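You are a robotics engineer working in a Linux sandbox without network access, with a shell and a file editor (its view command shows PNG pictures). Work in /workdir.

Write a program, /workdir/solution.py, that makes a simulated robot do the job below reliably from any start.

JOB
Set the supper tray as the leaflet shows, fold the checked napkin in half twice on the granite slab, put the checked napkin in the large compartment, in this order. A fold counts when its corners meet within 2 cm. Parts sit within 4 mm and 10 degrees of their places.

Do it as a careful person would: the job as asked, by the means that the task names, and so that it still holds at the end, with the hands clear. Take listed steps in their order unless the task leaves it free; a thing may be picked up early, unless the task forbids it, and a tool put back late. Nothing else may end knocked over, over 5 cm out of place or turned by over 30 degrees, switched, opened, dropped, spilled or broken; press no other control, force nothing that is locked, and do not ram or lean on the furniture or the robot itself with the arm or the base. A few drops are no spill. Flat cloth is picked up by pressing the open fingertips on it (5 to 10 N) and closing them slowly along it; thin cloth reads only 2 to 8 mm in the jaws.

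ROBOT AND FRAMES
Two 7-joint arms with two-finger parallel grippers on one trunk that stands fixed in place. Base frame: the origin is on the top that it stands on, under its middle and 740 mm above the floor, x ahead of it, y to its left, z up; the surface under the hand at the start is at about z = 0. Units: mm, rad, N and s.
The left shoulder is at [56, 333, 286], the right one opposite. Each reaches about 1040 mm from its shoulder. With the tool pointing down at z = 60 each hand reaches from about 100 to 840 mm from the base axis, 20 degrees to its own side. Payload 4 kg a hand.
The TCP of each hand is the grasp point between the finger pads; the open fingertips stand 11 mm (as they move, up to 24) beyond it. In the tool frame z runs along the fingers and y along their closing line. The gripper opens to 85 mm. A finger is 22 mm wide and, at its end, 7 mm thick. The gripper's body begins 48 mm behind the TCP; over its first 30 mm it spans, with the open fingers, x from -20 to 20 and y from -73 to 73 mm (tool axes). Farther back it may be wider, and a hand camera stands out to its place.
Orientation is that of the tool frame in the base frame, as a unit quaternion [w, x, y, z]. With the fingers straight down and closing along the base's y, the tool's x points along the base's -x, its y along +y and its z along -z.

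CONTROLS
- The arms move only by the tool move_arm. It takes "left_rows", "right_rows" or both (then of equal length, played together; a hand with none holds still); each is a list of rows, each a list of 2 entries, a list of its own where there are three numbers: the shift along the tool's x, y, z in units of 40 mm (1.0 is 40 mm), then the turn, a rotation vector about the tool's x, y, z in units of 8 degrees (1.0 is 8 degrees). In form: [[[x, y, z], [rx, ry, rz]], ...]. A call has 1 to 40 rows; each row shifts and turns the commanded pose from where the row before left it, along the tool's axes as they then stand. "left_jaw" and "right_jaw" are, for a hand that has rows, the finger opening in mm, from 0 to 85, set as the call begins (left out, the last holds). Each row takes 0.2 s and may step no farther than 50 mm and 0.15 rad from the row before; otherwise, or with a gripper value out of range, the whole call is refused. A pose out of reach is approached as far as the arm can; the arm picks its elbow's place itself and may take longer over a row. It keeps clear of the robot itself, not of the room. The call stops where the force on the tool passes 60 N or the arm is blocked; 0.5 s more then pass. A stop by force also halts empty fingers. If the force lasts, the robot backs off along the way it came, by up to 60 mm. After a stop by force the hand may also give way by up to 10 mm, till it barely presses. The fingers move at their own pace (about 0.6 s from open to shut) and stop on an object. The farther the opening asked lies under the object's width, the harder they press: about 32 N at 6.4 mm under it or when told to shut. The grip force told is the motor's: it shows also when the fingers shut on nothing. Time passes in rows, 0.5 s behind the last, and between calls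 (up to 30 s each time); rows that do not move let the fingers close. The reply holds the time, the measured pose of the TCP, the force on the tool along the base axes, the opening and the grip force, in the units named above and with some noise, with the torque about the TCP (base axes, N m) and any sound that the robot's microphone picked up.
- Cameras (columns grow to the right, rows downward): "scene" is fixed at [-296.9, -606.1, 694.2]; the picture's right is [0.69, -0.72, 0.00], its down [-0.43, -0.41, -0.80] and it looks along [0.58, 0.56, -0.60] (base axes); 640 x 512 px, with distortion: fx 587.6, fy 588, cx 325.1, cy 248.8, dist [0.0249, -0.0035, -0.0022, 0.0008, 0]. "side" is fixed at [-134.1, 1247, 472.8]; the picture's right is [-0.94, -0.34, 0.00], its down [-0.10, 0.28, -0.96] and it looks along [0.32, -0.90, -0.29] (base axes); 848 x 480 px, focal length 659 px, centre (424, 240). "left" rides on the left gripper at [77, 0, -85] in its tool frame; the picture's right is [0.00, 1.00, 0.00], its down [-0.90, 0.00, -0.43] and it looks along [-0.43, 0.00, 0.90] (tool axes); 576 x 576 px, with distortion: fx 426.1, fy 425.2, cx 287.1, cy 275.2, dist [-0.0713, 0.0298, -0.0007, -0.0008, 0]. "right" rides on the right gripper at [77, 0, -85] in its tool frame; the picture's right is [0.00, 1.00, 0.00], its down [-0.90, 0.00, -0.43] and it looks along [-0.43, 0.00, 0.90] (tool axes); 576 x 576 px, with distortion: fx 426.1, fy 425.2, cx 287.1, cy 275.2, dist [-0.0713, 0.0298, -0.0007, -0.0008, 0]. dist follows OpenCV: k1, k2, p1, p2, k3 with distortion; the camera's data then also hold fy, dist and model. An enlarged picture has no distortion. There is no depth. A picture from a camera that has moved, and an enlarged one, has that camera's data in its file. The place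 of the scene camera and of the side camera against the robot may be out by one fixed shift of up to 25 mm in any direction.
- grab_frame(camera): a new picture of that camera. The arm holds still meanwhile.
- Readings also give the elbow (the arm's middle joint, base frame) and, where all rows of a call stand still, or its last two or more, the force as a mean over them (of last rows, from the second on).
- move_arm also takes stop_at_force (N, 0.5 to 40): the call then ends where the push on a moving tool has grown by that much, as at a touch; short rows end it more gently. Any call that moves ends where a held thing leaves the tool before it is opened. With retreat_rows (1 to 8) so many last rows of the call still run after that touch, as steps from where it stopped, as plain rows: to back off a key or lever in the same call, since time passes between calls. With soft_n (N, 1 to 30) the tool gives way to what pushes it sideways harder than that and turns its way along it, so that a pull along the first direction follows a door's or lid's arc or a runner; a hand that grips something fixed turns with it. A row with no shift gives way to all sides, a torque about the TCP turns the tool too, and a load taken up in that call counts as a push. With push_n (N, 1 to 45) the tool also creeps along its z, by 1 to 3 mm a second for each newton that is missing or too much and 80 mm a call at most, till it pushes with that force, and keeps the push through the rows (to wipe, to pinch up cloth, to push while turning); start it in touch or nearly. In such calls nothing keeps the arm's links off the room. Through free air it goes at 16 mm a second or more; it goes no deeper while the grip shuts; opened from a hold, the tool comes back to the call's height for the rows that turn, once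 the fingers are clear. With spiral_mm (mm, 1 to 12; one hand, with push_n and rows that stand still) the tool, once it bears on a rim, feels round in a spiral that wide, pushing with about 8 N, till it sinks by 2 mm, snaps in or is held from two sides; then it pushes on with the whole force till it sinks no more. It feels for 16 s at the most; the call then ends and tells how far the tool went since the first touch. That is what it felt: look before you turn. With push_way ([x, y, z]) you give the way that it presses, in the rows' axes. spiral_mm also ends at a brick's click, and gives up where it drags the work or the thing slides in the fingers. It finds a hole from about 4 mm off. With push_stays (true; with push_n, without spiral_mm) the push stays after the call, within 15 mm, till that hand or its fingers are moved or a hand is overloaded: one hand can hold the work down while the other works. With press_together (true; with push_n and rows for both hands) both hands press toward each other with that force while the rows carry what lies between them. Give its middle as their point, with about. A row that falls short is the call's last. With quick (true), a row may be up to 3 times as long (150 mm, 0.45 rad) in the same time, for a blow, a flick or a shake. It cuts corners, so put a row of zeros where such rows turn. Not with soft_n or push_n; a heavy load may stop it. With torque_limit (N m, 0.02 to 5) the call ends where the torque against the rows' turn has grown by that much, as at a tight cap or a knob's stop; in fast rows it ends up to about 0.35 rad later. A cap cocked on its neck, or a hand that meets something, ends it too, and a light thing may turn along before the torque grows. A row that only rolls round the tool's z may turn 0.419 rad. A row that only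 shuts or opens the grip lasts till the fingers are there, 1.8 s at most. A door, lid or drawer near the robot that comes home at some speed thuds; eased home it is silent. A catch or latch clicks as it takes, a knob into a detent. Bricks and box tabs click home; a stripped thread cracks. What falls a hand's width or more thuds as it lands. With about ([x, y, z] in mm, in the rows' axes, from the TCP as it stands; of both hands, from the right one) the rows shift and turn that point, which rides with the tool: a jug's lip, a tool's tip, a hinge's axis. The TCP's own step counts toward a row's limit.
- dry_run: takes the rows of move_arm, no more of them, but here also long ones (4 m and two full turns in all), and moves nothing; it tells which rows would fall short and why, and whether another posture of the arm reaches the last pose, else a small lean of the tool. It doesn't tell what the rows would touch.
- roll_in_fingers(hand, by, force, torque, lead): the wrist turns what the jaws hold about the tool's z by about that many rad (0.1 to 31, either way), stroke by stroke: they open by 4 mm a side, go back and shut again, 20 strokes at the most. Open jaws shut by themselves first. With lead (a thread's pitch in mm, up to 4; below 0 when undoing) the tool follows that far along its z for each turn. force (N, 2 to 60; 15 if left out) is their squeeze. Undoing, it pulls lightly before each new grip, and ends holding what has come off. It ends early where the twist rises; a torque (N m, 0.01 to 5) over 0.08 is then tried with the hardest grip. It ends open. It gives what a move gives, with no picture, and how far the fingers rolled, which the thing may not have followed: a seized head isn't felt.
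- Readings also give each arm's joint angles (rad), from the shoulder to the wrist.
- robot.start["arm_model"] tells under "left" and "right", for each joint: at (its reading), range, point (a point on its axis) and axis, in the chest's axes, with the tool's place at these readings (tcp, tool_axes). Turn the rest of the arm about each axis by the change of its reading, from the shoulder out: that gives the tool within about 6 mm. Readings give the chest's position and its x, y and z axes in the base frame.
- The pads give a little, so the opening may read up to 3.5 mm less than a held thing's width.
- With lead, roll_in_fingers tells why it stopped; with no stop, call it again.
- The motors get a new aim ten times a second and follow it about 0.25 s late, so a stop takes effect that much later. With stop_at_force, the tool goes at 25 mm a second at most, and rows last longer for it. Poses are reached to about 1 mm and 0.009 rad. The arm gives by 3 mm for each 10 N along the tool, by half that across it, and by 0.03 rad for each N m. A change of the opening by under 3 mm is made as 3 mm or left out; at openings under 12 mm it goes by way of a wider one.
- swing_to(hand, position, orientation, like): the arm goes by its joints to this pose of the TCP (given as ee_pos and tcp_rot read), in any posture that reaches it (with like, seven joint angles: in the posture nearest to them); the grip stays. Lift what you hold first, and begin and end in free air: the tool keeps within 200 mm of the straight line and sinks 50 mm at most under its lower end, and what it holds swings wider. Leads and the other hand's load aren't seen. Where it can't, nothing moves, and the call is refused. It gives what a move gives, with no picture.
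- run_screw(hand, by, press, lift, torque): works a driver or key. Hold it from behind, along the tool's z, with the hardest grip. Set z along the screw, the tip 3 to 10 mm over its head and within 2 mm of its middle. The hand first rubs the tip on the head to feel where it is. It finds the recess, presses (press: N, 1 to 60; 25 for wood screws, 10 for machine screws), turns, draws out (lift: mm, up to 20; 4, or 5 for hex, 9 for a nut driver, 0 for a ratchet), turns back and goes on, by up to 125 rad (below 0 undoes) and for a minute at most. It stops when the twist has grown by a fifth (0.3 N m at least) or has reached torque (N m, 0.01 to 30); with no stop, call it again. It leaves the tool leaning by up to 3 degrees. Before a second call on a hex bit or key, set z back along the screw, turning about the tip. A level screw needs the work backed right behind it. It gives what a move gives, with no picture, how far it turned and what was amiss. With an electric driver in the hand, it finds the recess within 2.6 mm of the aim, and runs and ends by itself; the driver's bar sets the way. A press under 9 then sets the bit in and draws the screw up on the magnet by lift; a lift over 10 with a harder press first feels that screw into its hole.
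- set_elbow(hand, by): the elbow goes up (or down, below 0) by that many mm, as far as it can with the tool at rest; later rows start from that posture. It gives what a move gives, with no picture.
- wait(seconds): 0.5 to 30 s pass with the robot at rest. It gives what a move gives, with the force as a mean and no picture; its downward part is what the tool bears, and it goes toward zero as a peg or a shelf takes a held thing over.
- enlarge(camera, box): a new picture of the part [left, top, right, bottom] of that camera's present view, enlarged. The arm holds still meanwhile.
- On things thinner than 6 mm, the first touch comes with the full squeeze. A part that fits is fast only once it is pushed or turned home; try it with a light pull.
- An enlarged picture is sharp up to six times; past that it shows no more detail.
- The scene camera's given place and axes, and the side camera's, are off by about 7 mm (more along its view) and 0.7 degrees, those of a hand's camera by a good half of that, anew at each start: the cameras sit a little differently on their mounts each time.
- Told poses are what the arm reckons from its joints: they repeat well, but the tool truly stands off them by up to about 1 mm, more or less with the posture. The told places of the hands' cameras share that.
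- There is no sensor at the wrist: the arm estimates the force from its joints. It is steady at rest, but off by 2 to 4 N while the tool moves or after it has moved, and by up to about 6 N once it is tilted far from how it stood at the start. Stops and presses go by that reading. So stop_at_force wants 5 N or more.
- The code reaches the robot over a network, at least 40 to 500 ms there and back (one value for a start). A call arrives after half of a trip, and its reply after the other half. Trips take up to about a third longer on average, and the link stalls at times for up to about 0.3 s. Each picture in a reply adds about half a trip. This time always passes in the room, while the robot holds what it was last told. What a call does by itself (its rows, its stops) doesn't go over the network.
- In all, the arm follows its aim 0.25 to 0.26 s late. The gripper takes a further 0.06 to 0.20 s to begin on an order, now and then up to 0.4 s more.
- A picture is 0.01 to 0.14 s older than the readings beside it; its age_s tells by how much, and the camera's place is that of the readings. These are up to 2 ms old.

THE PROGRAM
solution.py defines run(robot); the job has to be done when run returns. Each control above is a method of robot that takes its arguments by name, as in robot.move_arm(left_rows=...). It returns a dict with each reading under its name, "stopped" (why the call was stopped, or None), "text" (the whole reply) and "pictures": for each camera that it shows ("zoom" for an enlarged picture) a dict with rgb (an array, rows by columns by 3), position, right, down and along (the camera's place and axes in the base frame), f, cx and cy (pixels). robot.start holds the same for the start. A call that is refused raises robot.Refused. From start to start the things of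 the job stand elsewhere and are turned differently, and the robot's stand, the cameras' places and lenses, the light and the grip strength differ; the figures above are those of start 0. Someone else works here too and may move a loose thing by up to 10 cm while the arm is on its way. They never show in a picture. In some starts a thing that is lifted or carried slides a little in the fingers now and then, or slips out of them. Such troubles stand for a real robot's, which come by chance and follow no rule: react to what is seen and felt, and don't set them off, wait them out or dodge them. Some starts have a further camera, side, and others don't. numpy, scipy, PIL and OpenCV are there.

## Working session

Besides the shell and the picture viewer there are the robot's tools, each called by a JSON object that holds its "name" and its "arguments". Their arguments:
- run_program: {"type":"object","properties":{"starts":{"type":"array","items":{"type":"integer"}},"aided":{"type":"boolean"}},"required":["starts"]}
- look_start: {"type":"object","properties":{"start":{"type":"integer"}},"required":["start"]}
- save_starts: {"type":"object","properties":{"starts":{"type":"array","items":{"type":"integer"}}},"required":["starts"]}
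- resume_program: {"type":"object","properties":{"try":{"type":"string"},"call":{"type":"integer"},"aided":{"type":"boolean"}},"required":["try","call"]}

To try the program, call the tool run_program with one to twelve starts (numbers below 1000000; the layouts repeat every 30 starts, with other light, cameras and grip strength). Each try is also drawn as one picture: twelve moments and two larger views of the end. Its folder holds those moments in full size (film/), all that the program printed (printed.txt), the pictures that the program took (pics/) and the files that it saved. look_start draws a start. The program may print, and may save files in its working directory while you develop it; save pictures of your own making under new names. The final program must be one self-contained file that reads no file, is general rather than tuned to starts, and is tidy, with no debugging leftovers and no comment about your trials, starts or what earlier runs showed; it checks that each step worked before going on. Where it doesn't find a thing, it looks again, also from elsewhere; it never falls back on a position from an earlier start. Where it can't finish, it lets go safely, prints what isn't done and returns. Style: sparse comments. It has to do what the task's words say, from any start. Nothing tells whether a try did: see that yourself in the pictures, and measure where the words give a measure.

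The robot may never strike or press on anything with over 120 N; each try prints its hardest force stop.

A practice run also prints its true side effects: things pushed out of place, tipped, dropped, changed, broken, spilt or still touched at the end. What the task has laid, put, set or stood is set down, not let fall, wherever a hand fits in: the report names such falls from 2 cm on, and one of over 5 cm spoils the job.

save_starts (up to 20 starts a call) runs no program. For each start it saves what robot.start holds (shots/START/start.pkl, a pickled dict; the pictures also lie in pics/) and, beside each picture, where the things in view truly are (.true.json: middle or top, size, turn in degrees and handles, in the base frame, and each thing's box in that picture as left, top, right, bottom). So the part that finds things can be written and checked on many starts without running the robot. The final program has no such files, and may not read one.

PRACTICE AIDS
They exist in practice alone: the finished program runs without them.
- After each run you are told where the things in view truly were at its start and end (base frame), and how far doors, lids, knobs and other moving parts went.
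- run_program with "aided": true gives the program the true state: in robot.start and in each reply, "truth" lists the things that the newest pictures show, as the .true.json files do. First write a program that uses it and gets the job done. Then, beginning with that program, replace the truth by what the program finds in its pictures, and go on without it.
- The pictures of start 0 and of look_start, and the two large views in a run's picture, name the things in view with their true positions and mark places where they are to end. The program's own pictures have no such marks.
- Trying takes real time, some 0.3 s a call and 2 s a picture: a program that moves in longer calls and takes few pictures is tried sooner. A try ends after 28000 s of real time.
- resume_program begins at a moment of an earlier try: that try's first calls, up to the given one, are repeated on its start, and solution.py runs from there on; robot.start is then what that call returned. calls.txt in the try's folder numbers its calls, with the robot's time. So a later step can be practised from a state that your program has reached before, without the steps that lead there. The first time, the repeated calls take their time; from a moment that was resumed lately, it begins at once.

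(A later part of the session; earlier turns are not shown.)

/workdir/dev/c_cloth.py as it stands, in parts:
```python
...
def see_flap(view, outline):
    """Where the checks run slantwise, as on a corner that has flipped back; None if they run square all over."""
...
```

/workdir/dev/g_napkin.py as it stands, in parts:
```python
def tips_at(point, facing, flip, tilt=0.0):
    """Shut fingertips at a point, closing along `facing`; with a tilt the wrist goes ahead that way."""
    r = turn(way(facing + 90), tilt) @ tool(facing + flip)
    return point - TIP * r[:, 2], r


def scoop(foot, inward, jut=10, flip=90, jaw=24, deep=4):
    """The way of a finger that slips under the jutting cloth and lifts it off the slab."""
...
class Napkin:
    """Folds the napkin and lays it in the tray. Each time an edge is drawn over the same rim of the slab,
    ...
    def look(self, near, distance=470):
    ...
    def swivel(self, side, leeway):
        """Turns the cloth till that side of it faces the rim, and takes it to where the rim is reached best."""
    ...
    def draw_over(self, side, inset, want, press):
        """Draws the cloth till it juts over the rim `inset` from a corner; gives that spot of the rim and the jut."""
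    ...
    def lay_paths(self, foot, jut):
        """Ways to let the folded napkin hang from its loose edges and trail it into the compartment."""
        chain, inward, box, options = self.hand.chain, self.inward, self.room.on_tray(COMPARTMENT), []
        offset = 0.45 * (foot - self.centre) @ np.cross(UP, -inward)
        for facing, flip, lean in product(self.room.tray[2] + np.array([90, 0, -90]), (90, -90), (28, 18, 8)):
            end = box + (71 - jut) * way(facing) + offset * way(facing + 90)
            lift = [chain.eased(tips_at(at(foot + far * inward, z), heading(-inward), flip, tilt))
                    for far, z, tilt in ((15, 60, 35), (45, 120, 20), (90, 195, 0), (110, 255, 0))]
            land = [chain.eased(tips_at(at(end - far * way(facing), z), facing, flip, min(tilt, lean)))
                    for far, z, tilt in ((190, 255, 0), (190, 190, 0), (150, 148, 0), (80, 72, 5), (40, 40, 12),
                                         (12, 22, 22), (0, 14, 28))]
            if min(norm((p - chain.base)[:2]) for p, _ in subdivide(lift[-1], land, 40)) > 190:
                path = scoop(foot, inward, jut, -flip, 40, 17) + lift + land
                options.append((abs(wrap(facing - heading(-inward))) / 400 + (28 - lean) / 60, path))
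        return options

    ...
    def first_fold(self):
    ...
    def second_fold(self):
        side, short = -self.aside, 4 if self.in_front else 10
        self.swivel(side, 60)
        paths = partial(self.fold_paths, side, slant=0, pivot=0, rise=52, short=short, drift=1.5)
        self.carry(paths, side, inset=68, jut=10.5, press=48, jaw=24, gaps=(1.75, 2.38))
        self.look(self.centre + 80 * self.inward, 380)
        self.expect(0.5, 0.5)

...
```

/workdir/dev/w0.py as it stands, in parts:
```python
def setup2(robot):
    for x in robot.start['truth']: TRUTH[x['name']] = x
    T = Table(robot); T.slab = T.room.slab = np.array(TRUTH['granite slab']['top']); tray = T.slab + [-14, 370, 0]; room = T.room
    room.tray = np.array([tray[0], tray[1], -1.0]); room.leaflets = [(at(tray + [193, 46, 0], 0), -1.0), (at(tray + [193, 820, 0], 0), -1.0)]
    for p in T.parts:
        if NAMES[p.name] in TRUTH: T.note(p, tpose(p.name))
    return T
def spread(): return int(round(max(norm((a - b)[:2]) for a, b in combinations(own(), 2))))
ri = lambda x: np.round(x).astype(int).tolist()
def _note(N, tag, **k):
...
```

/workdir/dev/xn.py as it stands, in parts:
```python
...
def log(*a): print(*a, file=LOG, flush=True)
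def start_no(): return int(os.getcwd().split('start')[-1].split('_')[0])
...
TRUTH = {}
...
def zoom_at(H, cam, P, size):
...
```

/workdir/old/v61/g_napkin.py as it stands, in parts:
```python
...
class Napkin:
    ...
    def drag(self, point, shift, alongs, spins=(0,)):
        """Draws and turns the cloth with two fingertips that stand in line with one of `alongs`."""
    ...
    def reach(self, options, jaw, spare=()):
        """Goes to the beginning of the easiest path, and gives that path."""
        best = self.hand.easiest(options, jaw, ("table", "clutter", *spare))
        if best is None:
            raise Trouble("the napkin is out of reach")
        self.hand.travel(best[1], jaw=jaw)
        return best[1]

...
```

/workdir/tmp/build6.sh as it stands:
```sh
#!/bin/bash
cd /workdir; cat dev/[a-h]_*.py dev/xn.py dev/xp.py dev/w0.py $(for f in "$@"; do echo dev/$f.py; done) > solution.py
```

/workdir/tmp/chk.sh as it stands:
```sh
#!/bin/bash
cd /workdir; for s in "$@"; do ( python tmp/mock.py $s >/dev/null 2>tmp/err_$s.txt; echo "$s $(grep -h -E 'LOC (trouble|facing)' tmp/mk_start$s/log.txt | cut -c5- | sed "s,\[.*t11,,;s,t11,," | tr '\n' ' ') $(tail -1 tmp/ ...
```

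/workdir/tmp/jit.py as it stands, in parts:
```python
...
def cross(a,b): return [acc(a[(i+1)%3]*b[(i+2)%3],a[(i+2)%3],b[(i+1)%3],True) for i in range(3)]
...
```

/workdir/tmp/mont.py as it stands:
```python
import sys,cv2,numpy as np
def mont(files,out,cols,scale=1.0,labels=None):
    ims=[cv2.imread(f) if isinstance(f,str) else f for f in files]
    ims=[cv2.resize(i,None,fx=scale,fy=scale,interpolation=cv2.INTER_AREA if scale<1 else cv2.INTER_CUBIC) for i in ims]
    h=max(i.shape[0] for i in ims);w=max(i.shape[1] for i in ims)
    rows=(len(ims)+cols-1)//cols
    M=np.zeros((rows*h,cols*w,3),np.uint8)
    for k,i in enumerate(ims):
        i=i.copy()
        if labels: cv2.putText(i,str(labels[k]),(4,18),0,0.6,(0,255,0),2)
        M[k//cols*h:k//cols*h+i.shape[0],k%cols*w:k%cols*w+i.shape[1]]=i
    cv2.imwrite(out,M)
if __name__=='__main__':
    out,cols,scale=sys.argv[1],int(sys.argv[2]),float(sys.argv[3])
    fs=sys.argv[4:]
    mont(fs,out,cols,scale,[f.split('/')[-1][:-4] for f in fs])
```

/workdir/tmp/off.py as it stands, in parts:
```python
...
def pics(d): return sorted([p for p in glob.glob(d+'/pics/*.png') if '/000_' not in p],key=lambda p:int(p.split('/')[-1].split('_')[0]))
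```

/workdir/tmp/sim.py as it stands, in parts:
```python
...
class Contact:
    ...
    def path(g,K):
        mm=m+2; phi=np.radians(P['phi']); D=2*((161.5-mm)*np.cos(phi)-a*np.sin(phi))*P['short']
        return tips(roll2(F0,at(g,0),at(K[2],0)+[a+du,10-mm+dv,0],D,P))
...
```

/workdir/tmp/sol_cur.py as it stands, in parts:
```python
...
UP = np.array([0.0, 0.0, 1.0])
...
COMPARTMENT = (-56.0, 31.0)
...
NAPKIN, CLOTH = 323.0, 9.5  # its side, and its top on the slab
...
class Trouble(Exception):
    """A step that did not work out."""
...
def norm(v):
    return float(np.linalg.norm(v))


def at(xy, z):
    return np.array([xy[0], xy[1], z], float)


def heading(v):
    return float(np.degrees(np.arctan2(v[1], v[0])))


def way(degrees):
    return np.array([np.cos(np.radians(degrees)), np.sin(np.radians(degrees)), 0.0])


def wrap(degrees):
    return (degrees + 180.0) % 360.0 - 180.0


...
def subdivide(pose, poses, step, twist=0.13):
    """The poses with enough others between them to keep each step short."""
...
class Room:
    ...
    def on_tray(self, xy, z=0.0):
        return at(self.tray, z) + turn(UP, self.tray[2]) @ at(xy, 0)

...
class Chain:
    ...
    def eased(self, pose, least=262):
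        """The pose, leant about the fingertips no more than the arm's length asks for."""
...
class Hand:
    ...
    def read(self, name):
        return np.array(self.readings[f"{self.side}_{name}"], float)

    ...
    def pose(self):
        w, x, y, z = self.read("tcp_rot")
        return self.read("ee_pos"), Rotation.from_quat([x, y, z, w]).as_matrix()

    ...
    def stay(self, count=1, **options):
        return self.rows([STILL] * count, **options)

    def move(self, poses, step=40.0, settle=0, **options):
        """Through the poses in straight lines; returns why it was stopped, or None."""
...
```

```bash
cd /workdir; for r in 038 039 045 046; do for d in runs/${r}_*; do grep -q "c-shut" $d/log.txt && echo "$r ${d##*start} $(grep -h -A9 "LOC c-shut" $d/log.txt | grep LOC | tail -n+2 | cut -c5-110 | sed "s/, /,/g; s/'//g" | tr '\n' '|' | cut -c1-250)"; done; done; python tmp/tagm.py 045 5 300 end 2>&1 | tail -1; grep -c PIC runs/045_*/log.txt | head -3; python - <<'E'
import sys; sys.path.insert(0,'/workdir/tmp')
from u2 import *
import cv2
from mont import mont
ims=[];lb=[]
for d in sorted(glob.glob('/workdir/runs/045_*')+glob.glob('/workdir/runs/039_*')):
    if 'c-shut' in open(d+'/log.txt').read():
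        P=[p for p in pics(d) if p.endswith(('left.png','right.png'))]; ims.append(cv2.resize(cv2.imread(P[-1])[:440,68:508],(240,240))); lb.append(d[-16:])
mont(ims,'/workdir/tmp/m1.png',8,1,lb)
E
```

```text
038 8280 c-held [2.1] K1 [-34,-69] K2 [-49,-61] K4 [39,-9] sp 102 top 59 |c-end  K1 [-31,-72] K2 [-46,-62] K4 [36,-5] sp 100 top 59 {off: [17,9],size: [163,123]}|
039 8640 c-up [10.4] K1 [-15,61] K2 [-25,64] K4 [-2,50] sp 69 top 216 |c-held [7.7] K1 [-90,-93] K2 [-178,-14] K4 [-30,-1] sp 179 top 65 |c-end  K1 [-100,-85] K2 [-189,-14] K4 [-32,5] sp 190 top 65 {off: [6,6],size: [155,155]}|
039 8672 c-up [2.9] K1 [20,40] K2 [5,40] K4 [18,45] sp 48 top 187 |c-held [2.9] K1 [5,-8] K2 [1,-7] K4 [9,-23] sp 25 top 39 |
039 8707 c-up [1.9] K1 [6,54] K2 [3,57] K4 [3,65] sp 65 top 188 |c-held [3.1] K1 [36,17] K2 [28,16] K4 [27,-17] sp 40 top 40 |c-end  K1 [35,17] K2 [27,16] K4 [28,-15] sp 39 top 34 {off: [9,17],size: [168,143]}|
039 8743 c-up [2.1] K1 [-19,-4] K2 [-28,-99] K4 [-20,-119] sp 120 top 194 |c-held [2.1] K1 [-14,5] K2 [-21,245] K4 [-10,245] sp 246 top 39 |c-end  K1 [-14,5] K2 [-14,255] K4 [-4,255] sp 256 top 27 {off: [1,-81],size: [278,156]}|
039 8760 c-up [3.9] K1 [-16,10] K2 [-7,8] K4 [-3,20] sp 20 top 226 |c-held [5.3] K1 [-9,-8] K2 [4,-14] K4 [4,-16] sp 16 top 43 |c-end  K1 [-10,-9] K2 [4,-15] K4 [4,-16] sp 16 top 36 {off: [-4,-37],size: [160,149]}|
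039 8792 c-up [2.5] K1 [-14,-5] K2 [-23,-77] K4 [-9,-85] sp 85 top 199 |c-held [2.5] K1 [-22,21] K2 [-269,168] K4 [-249,178] sp 318 top 46 |c-end  K1 [-33,11] K2 [-273,162] K4 [-261,166] sp 319 top 49 {off: [-55,-42],size: [257,118]}|
039 8903 c-up [2.4] K1 [-8,12] K2 [8,60] K4 [-1,54] sp 61 top 190 |c-held [2.8] K1 [-1,7] K2 [-12,-15] K4 [-17,-9] sp 25 top 38 |c-end  K1 [-1,7] K2 [-12,-15] K4 [-17,-9] sp 25 top 34 {off: [3,-5],size: [160,157]}|
045 10800 c-up [2.7] K1 [-17,8] K2 [-25,-3] K4 [-42,-2] sp 42 top 221 |c-held [2.7] K1 [-8,-15] K2 [-21,-14] K4 [-43,-25] sp 49 top 41 |c-end  K1 [-7,-14] K2 [-21,-14] K4 [-42,-24] sp 48 top 41 {off: [3,7],size: [158,182]}|
045 10801 c-up [3.9] K1 [5,9] K2 [-7,7] K4 [16,34] sp 37 top 225 |c-held [4.8] K1 [3,-7] K2 [12,23] K4 [24,7] sp 31 top 42 |c-end  K1 [3,-7] K2 [12,23] K4 [21,6] sp 31 top 30 {off: [2,-2],size: [161,158]}|
045 10802 c-up [4.1] K1 [1,10] K2 [3,12] K4 [4,16] sp 16 top 224 |c-held [4.1] K1 [4,-3] K2 [5,-5] K4 [3,-23] sp 23 top 42 |c-end  K1 [4,-2] K2 [5,-4] K4 [3,-22] sp 22 top 32 {off: [0,0],size: [165,150]}|
045 10803 c-up [4.5] K1 [8,11] K2 [14,13] K4 [3,14] sp 19 top 226 |c-held [4.5] K1 [-9,10] K2 [-16,3] K4 [-6,5] sp 16 top 42 |c-end  K1 [-10,10] K2 [-17,3] K4 [-7,5] sp 17 top 37 {off: [6,-11],size: [146,159]}|
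045 10807 c-up [4.4] K1 [3,16] K2 [7,20] K4 [-2,25] sp 25 top 225 |c-held [5.2] K1 [5,27] K2 [11,24] K4 [-3,26] sp 27 top 43 |c-end  K1 [5,27] K2 [12,24] K4 [-3,26] sp 27 top 35 {off: [6,-2],size: [158,152]}|
045 10813 c-up [11.2] K1 [-12,16] K2 [-17,12] K4 [-4,43] sp 43 top 216 |c-held [11.2] K1 [-68,-128] K2 [-160,-38] K4 [13,-45] sp 173 top 60 |c-end  K1 [-68,-131] K2 [-160,-40] K4 [12,-45] sp 172 top 55 {off: [16,47],size: [168,136]}|
045 10823 c-up [4.0] K1 [8,14] K2 [13,16] K4 [7,17] sp 21 top 222 |c-held [4.0] K1 [14,19] K2 [-1,20] K4 [2,13] sp 24 top 36 |c-end  K1 [13,19] K2 [-2,20] K4 [2,13] sp 23 top 35 {off: [-3,1],size: [160,146]}|
045 10836 c-up [3.6] K1 [4,2] K2 [-8,10] K4 [3,9] sp 14 top 226 |c-held [4.8] K1 [0,-4] K2 [25,7] K4 [16,-1] sp 28 top 40 |c-end  K1 [0,-4] K2 [25,7] K4 [15,-1] sp 28 top 36 {off: [0,-1],size: [148,157]}|
045 10842 c-up [3.6] K1 [-1,28] K2 [6,32] K4 [-14,29] sp 33 top 228 |c-held [3.6] K1 [15,-15] K2 [18,-26] K4 [31,-15] sp 35 top 230 {stop: out of reach}|
046 11161 c-up [3.9] K1 [-4,7] K2 [-8,4] K4 [-19,40] sp 45 top 223 |c-held [4.8] K1 [-7,0] K2 [-7,5] K4 [-11,7] sp 13 top 44 |c-end  K1 [-10,0] K2 [-10,4] K4 [-18,8] sp 20 top 43 {off: [-13,-10],size: [153,157]}|
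046 11192 c-up [2.8] K1 [20,74] K2 [17,75] K4 [55,113] sp 124 top 219 |c-held [2.8] K1 [13,-81] K2 [8,-90] K4 [13,-73] sp 91 top 57 |c-end  K1 [13,-88] K2 [11,-97] K4 [10,-82] sp 98 top 48 {off: [6,6],size: [163,159]}|
046 11194 c-up [2.8] K1 [11,-1] K2 [54,61] K4 [45,86] sp 98 top 220 |c-held [3.2] K1 [-7,-16] K2 [-9,-59] K4 [-9,-59] sp 59 top 39 |c-end  K1 [-8,-17] K2 [-7,-66] K4 [-9,-69] sp 69 top 37 {off: [-3,1],size: [147,158]}|
046 11197 c-up [2.8] K1 [63,96] K2 [92,135] K4 [90,144] sp 169 top 217 |c-held [2.8] K1 [78,-75] K2 [82,-74] K4 [82,-60] sp 111 top 36 |c-end  K1 [80,-79] K2 [85,-77] K4 [83,-62] sp 115 top 34 {off: [3,7],size: [161,151]}|
046 11233 c-up [3.2] K1 [-4,10] K2 [-2,13] K4 [6,23] sp 24 top 214 |c-held [4.1] K1 [-4,2] K2 [-6,2] K4 [2,11] sp 12 top 31 |c-end  K1 [-6,1] K2 [-6,2] K4 [3,11] sp 13 top 30 {off: [-1,5],size: [158,160]}|
runs/045_start10800/log.txt:0
runs/045_start10801/log.txt:0
runs/045_start10802/log.txt:0
```

View /workdir/tmp/m1.png

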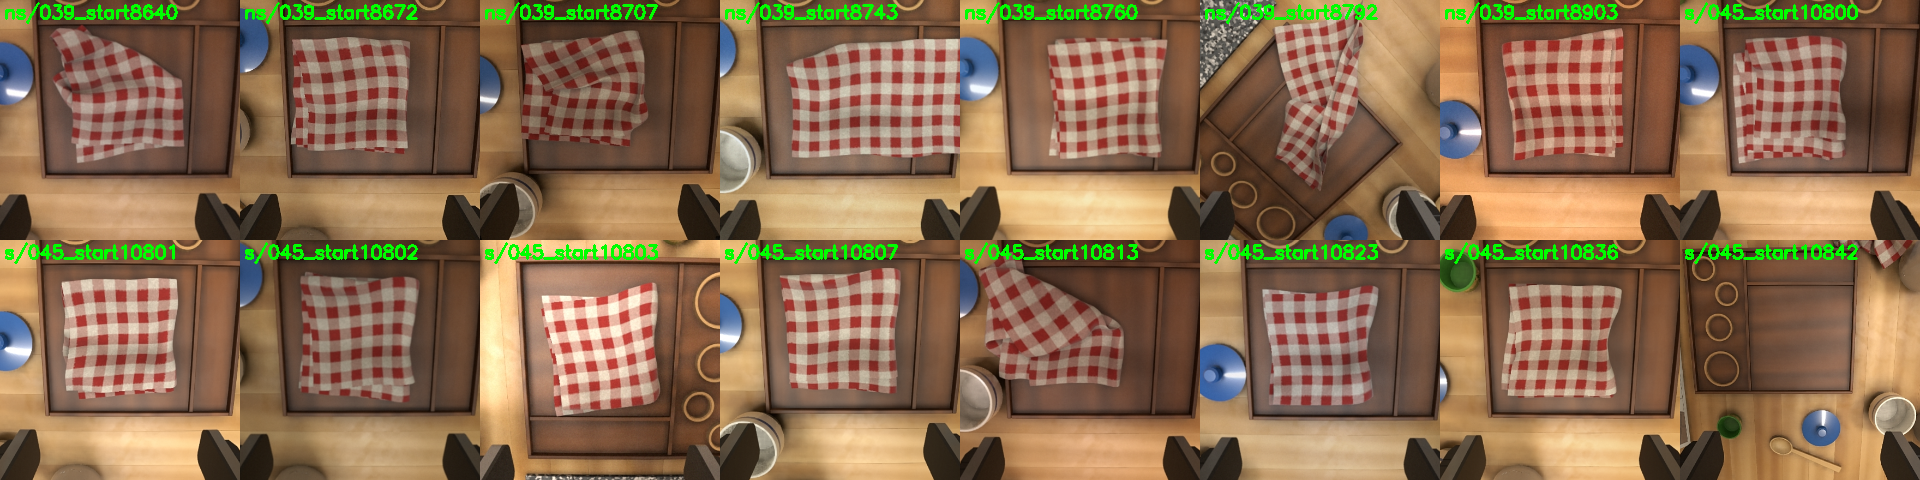

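```bash
cd /workdir; cat > dev/w8.py <<'E'

TUNE = dict(jut=12.5, deep=12, jaw=40, press=48, inset=60, edge=3, ct=0, L=0, gaps=(2.45, 3.5), zoom=())
LAND = {0: ((190, 190, 0), (150, 148, 0), (80, 72, 5), (40, 40, 12), (12, 22, 22), (0, 14, 28)),
        1: ((190, 190, 0), (150, 148, 0), (50, 92, 20), (64, 50, 28), (72, 17, 28), (0, 14, 28)),
        2: ((190, 190, 0), (150, 148, 0), (25, 64, 20), (35, 36, 28), (46, 16, 28), (0, 14, 28))}
def lay3(self, box, facings, foot, jut):
    chain, inward, options, ct = self.hand.chain, self.inward, [], TUNE['ct']
    offset = 0.45 * (foot - self.centre) @ np.cross(UP, -inward)
    for facing, flip, lean in product(facings, (90, -90), (35, 28, 18, 8)):
        end = box + (83 - jut - TUNE['deep']) * way(facing) + offset * way(facing + 90)
        lift = [chain.eased(tips_at(at(foot + far * inward, z), heading(-inward), flip, max(tilt, min(ct, lean)))) for far, z, tilt in ((15, 60, 35), (45, 120, 20), (90, 195, 0), (110, 255, 0))]
        down = [chain.eased(tips_at(at(end - far * way(facing), z + box[2]), facing, flip, min(max(tilt, ct), lean))) for far, z, tilt in ((190, 255, 0), *LAND[TUNE['L']])]
        if min(norm((p - chain.base)[:2]) for p, _ in subdivide(lift[-1], down, 40)) > 190:
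            options.append((abs(wrap(facing - heading(-inward))) / 400 + (35 - lean) / 60, scoop(foot, inward, jut, -flip, TUNE['jaw'], TUNE['deep']) + lift + down))
    _note(self, 'drawn', jut=round(float(jut), 1))
    return options
def transport(N, side, box, facings, zoom):
    hand, jaw = N.hand, TUNE['jaw']
    for more in (0, 2, -2):
        path = hand.reach(lay3(N, box, facings, *N.draw_over(side, TUNE['inset'], TUNE['jut'] + more, TUNE['press'])), jaw, ('tray',))
        hand.move(path[1:2], step=15, settle=1); hand.move(path[2:5], step=3); hand.stay(jaw=0); log('LOC shut', hand.gap)
        if TUNE['gaps'][0] < hand.gap < TUNE['gaps'][1] or os.environ.get('MOCK'): break
        hand.stay(jaw=jaw); hand.move(path[3::-1], step=6); hand.drag(at(N.centre, CLOTH), 25 * N.inward, [np.cross(UP, N.inward)]); N.look(N.centre, 420)
    else: raise Trouble('no grip')
    a = 5
    for b in zoom:
        hand.move(path[a:b], step=25); a = b; zoom_at(hand, 'scene', at(hand.pose[0], max(hand.pose[0][2] - 80, 30)), 330)
    hand.move(path[a:], step=25)
    hand.stay(jaw=22); p, r = hand.pose
    hand.move([(p + 8 * UP - 12 * r[:, 2], r), (p + 70 * UP - 25 * r[:, 2], r)], step=25)
    N.look(box, 330); f = way(heading(path[-1][0] - path[-6][0])); off = at(TRUTH['checked napkin']['centre'], 0) - box
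    flap = see_flap(N.view, N.outline) is not None
    _note(N, 'laid', off=ri([off @ f, off @ np.cross(UP, f)]), yaw=ri((N.outline.yaw - N.room.tray[2] + 45) % 90 - 45), size=ri(N.outline.size), **({'FLAP': 1} if flap else {}))
    return flap
def series(N, variants):
    base = dict(TUNE); TUNE.update(variants[0])
    if TUNE['edge'] == 3: N.swivel(N.inward, 80)
    elif TUNE['edge'] == 2: N.swivel(N.aside, 80)
    side = N.aside
    for i, v in enumerate(variants):
        TUNE.clear(); TUNE.update(base); TUNE.update(v); log('LOC variant', {k: x for k, x in v.items() if k not in ('gaps', 'jaw')})
        box = at(N.centre, 2); box += (110 - (box - N.rim) @ N.inward) * N.inward
        if i < len(variants) - 1: bad = transport(N, side, box, [heading(-N.inward)], (11, 13, 14, 15) if i == 0 else ())
        else: bad = transport(N, side, N.room.on_tray(COMPARTMENT), N.room.tray[2] + np.array([90, 0, -90]), ())
        if not os.environ.get('MOCK') and (bad or spread() > 45 or N.outline.size.min() < 135): return
def run(robot):
    T = setup2(robot); N = Napkin(T); log('LOC variant', start_no() % 30); i = (start_no() - 13680) // 30 % 12
    try: N.first_fold(); N.second_fold(); series(N, V[i])
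    except Trouble as e: log('LOC trouble', e)
E2 = dict(edge=2, jaw=48, gaps=(2.45, 5.5), jut=14)
A, B, C, D = dict(E2, inset=72), dict(ct=30, L=1), dict(E2, inset=72, ct=30, L=2), dict(ct=30, L=2, inset=68)
V = [[A] * 3, [B] * 3, [C] * 3, [D] * 3] * 3
E
sed -i 's/scoop(foot, inward, jut, -flip, 40, 17)/scoop(foot, inward, jut, -flip, 40, 12)/; s/4 if self.in_front else 10/4 if self.in_front else 12/' dev/g_napkin.py
bash tmp/build6.sh w1 w8; python -c "
L=[0,2,13,7,23,11,8,20,1,3,4,5]
print([15480+30*i+l for i,l in enumerate(L)], (15480-13680)//30%12)"; cat tmp/mock.py | head -30
```

```text
[15480, 15512, 15553, 15577, 15623, 15641, 15668, 15710, 15721, 15753, 15784, 15815] 0
import pickle,sys,os,importlib.util,numpy as np,json,cv2,time
from scipy.spatial.transform import Rotation
spec=importlib.util.spec_from_file_location('solution','/workdir/solution.py')
os.makedirs('/workdir/tmp/mk_start%s'%sys.argv[1],exist_ok=True); os.chdir('/workdir/tmp/mk_start%s'%sys.argv[1]); open('log.txt','w').close()
S=importlib.util.module_from_spec(spec); spec.loader.exec_module(S)
class Robot:
    class Refused(Exception): pass
    def __init__(s,n):
        s.start=pickle.load(open('/workdir/shots/%d/start.pkl'%(n%30),'rb')); s.r=dict(s.start); s.ch={h:S.Chain(s.start,h) for h in('left','right')}; s.n=0
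        s.t0=list({t['name']:t for c in ('right','left','scene','side') for t in json.load(open('/workdir/shots/%d/pics/000_%s.true.json'%(n%30,c)))['things']}.values()); s.held=None
        s.c=np.array([t for t in s.t0 if t['name']=='checked napkin'][0]['own_corners']); s.start['truth']=s.truth(); s.rows=0; s.mid=s.c.mean(0); s.size=np.array([161.,161.]); s.yaw=0
    def truth(s):
        out=[dict(t) for t in s.t0]
        for t in out:
            if t['name']=='checked napkin': t['own_corners']=s.c.tolist()
        return out
    def out(s,text=""):
        s.c[:,2]=30 if os.environ.get("UP") else s.c[:,2]
        s.r.update(text=text,stopped=None,truth=s.truth()); return dict(s.r)
    def put(s,h,p,R,q):
        x,y,z,w=Rotation.from_matrix(R).as_quat(); s.r[h+'_ee_pos']=p.round(1).tolist(); s.r[h+'_tcp_rot']=[w,x,y,z]; s.r[h+'_joint angles']=q.tolist()
    def move_arm(s,**k):
        for h in('left','right'):
            if h+'_rows' not in k: continue
            p=np.array(s.r[h+'_ee_pos'])
            w,x,y,z=s.r[h+'_tcp_rot']; R=Rotation.from_quat([x,y,z,w]).as_matrix()
            W={'soup cup':5,'soup cup cover':22,'relish dish':51,'salt pot':31,'pepper pot':31,'beech soup spoon':12}
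            near=min((t for t in s.t0 if t['name'] in W),key=lambda t:abs(np.linalg.norm((t['centre']-p-15*R[:,2])[:2])-39*(t['name']=='soup cup')))
            if s.held and k.get(h+'_jaw',0)>5:
                t=s.held[0]; z0=66 if 'cover' in t['name'] else 6; t['centre'][2]=z0+t['size'][2]/2; t['foot_top_z']=[z0,z0+t['size'][2]]; s.held=None; s.r[h+'_finger_gap']=k[h+'_jaw']
```

```bash
cd /workdir; time bash tmp/chk.sh 15480 15512 15577 15753
```

```text
15480 facing -91 facing -91 facing -91  
15512 facing -91 facing -91 facing -91  
15577 facing -91 facing -91 facing -91  
15753 facing 179 facing 179 facing -91  
real	0m11.452s
user	0m21.041s
sys	0m0.422s
```

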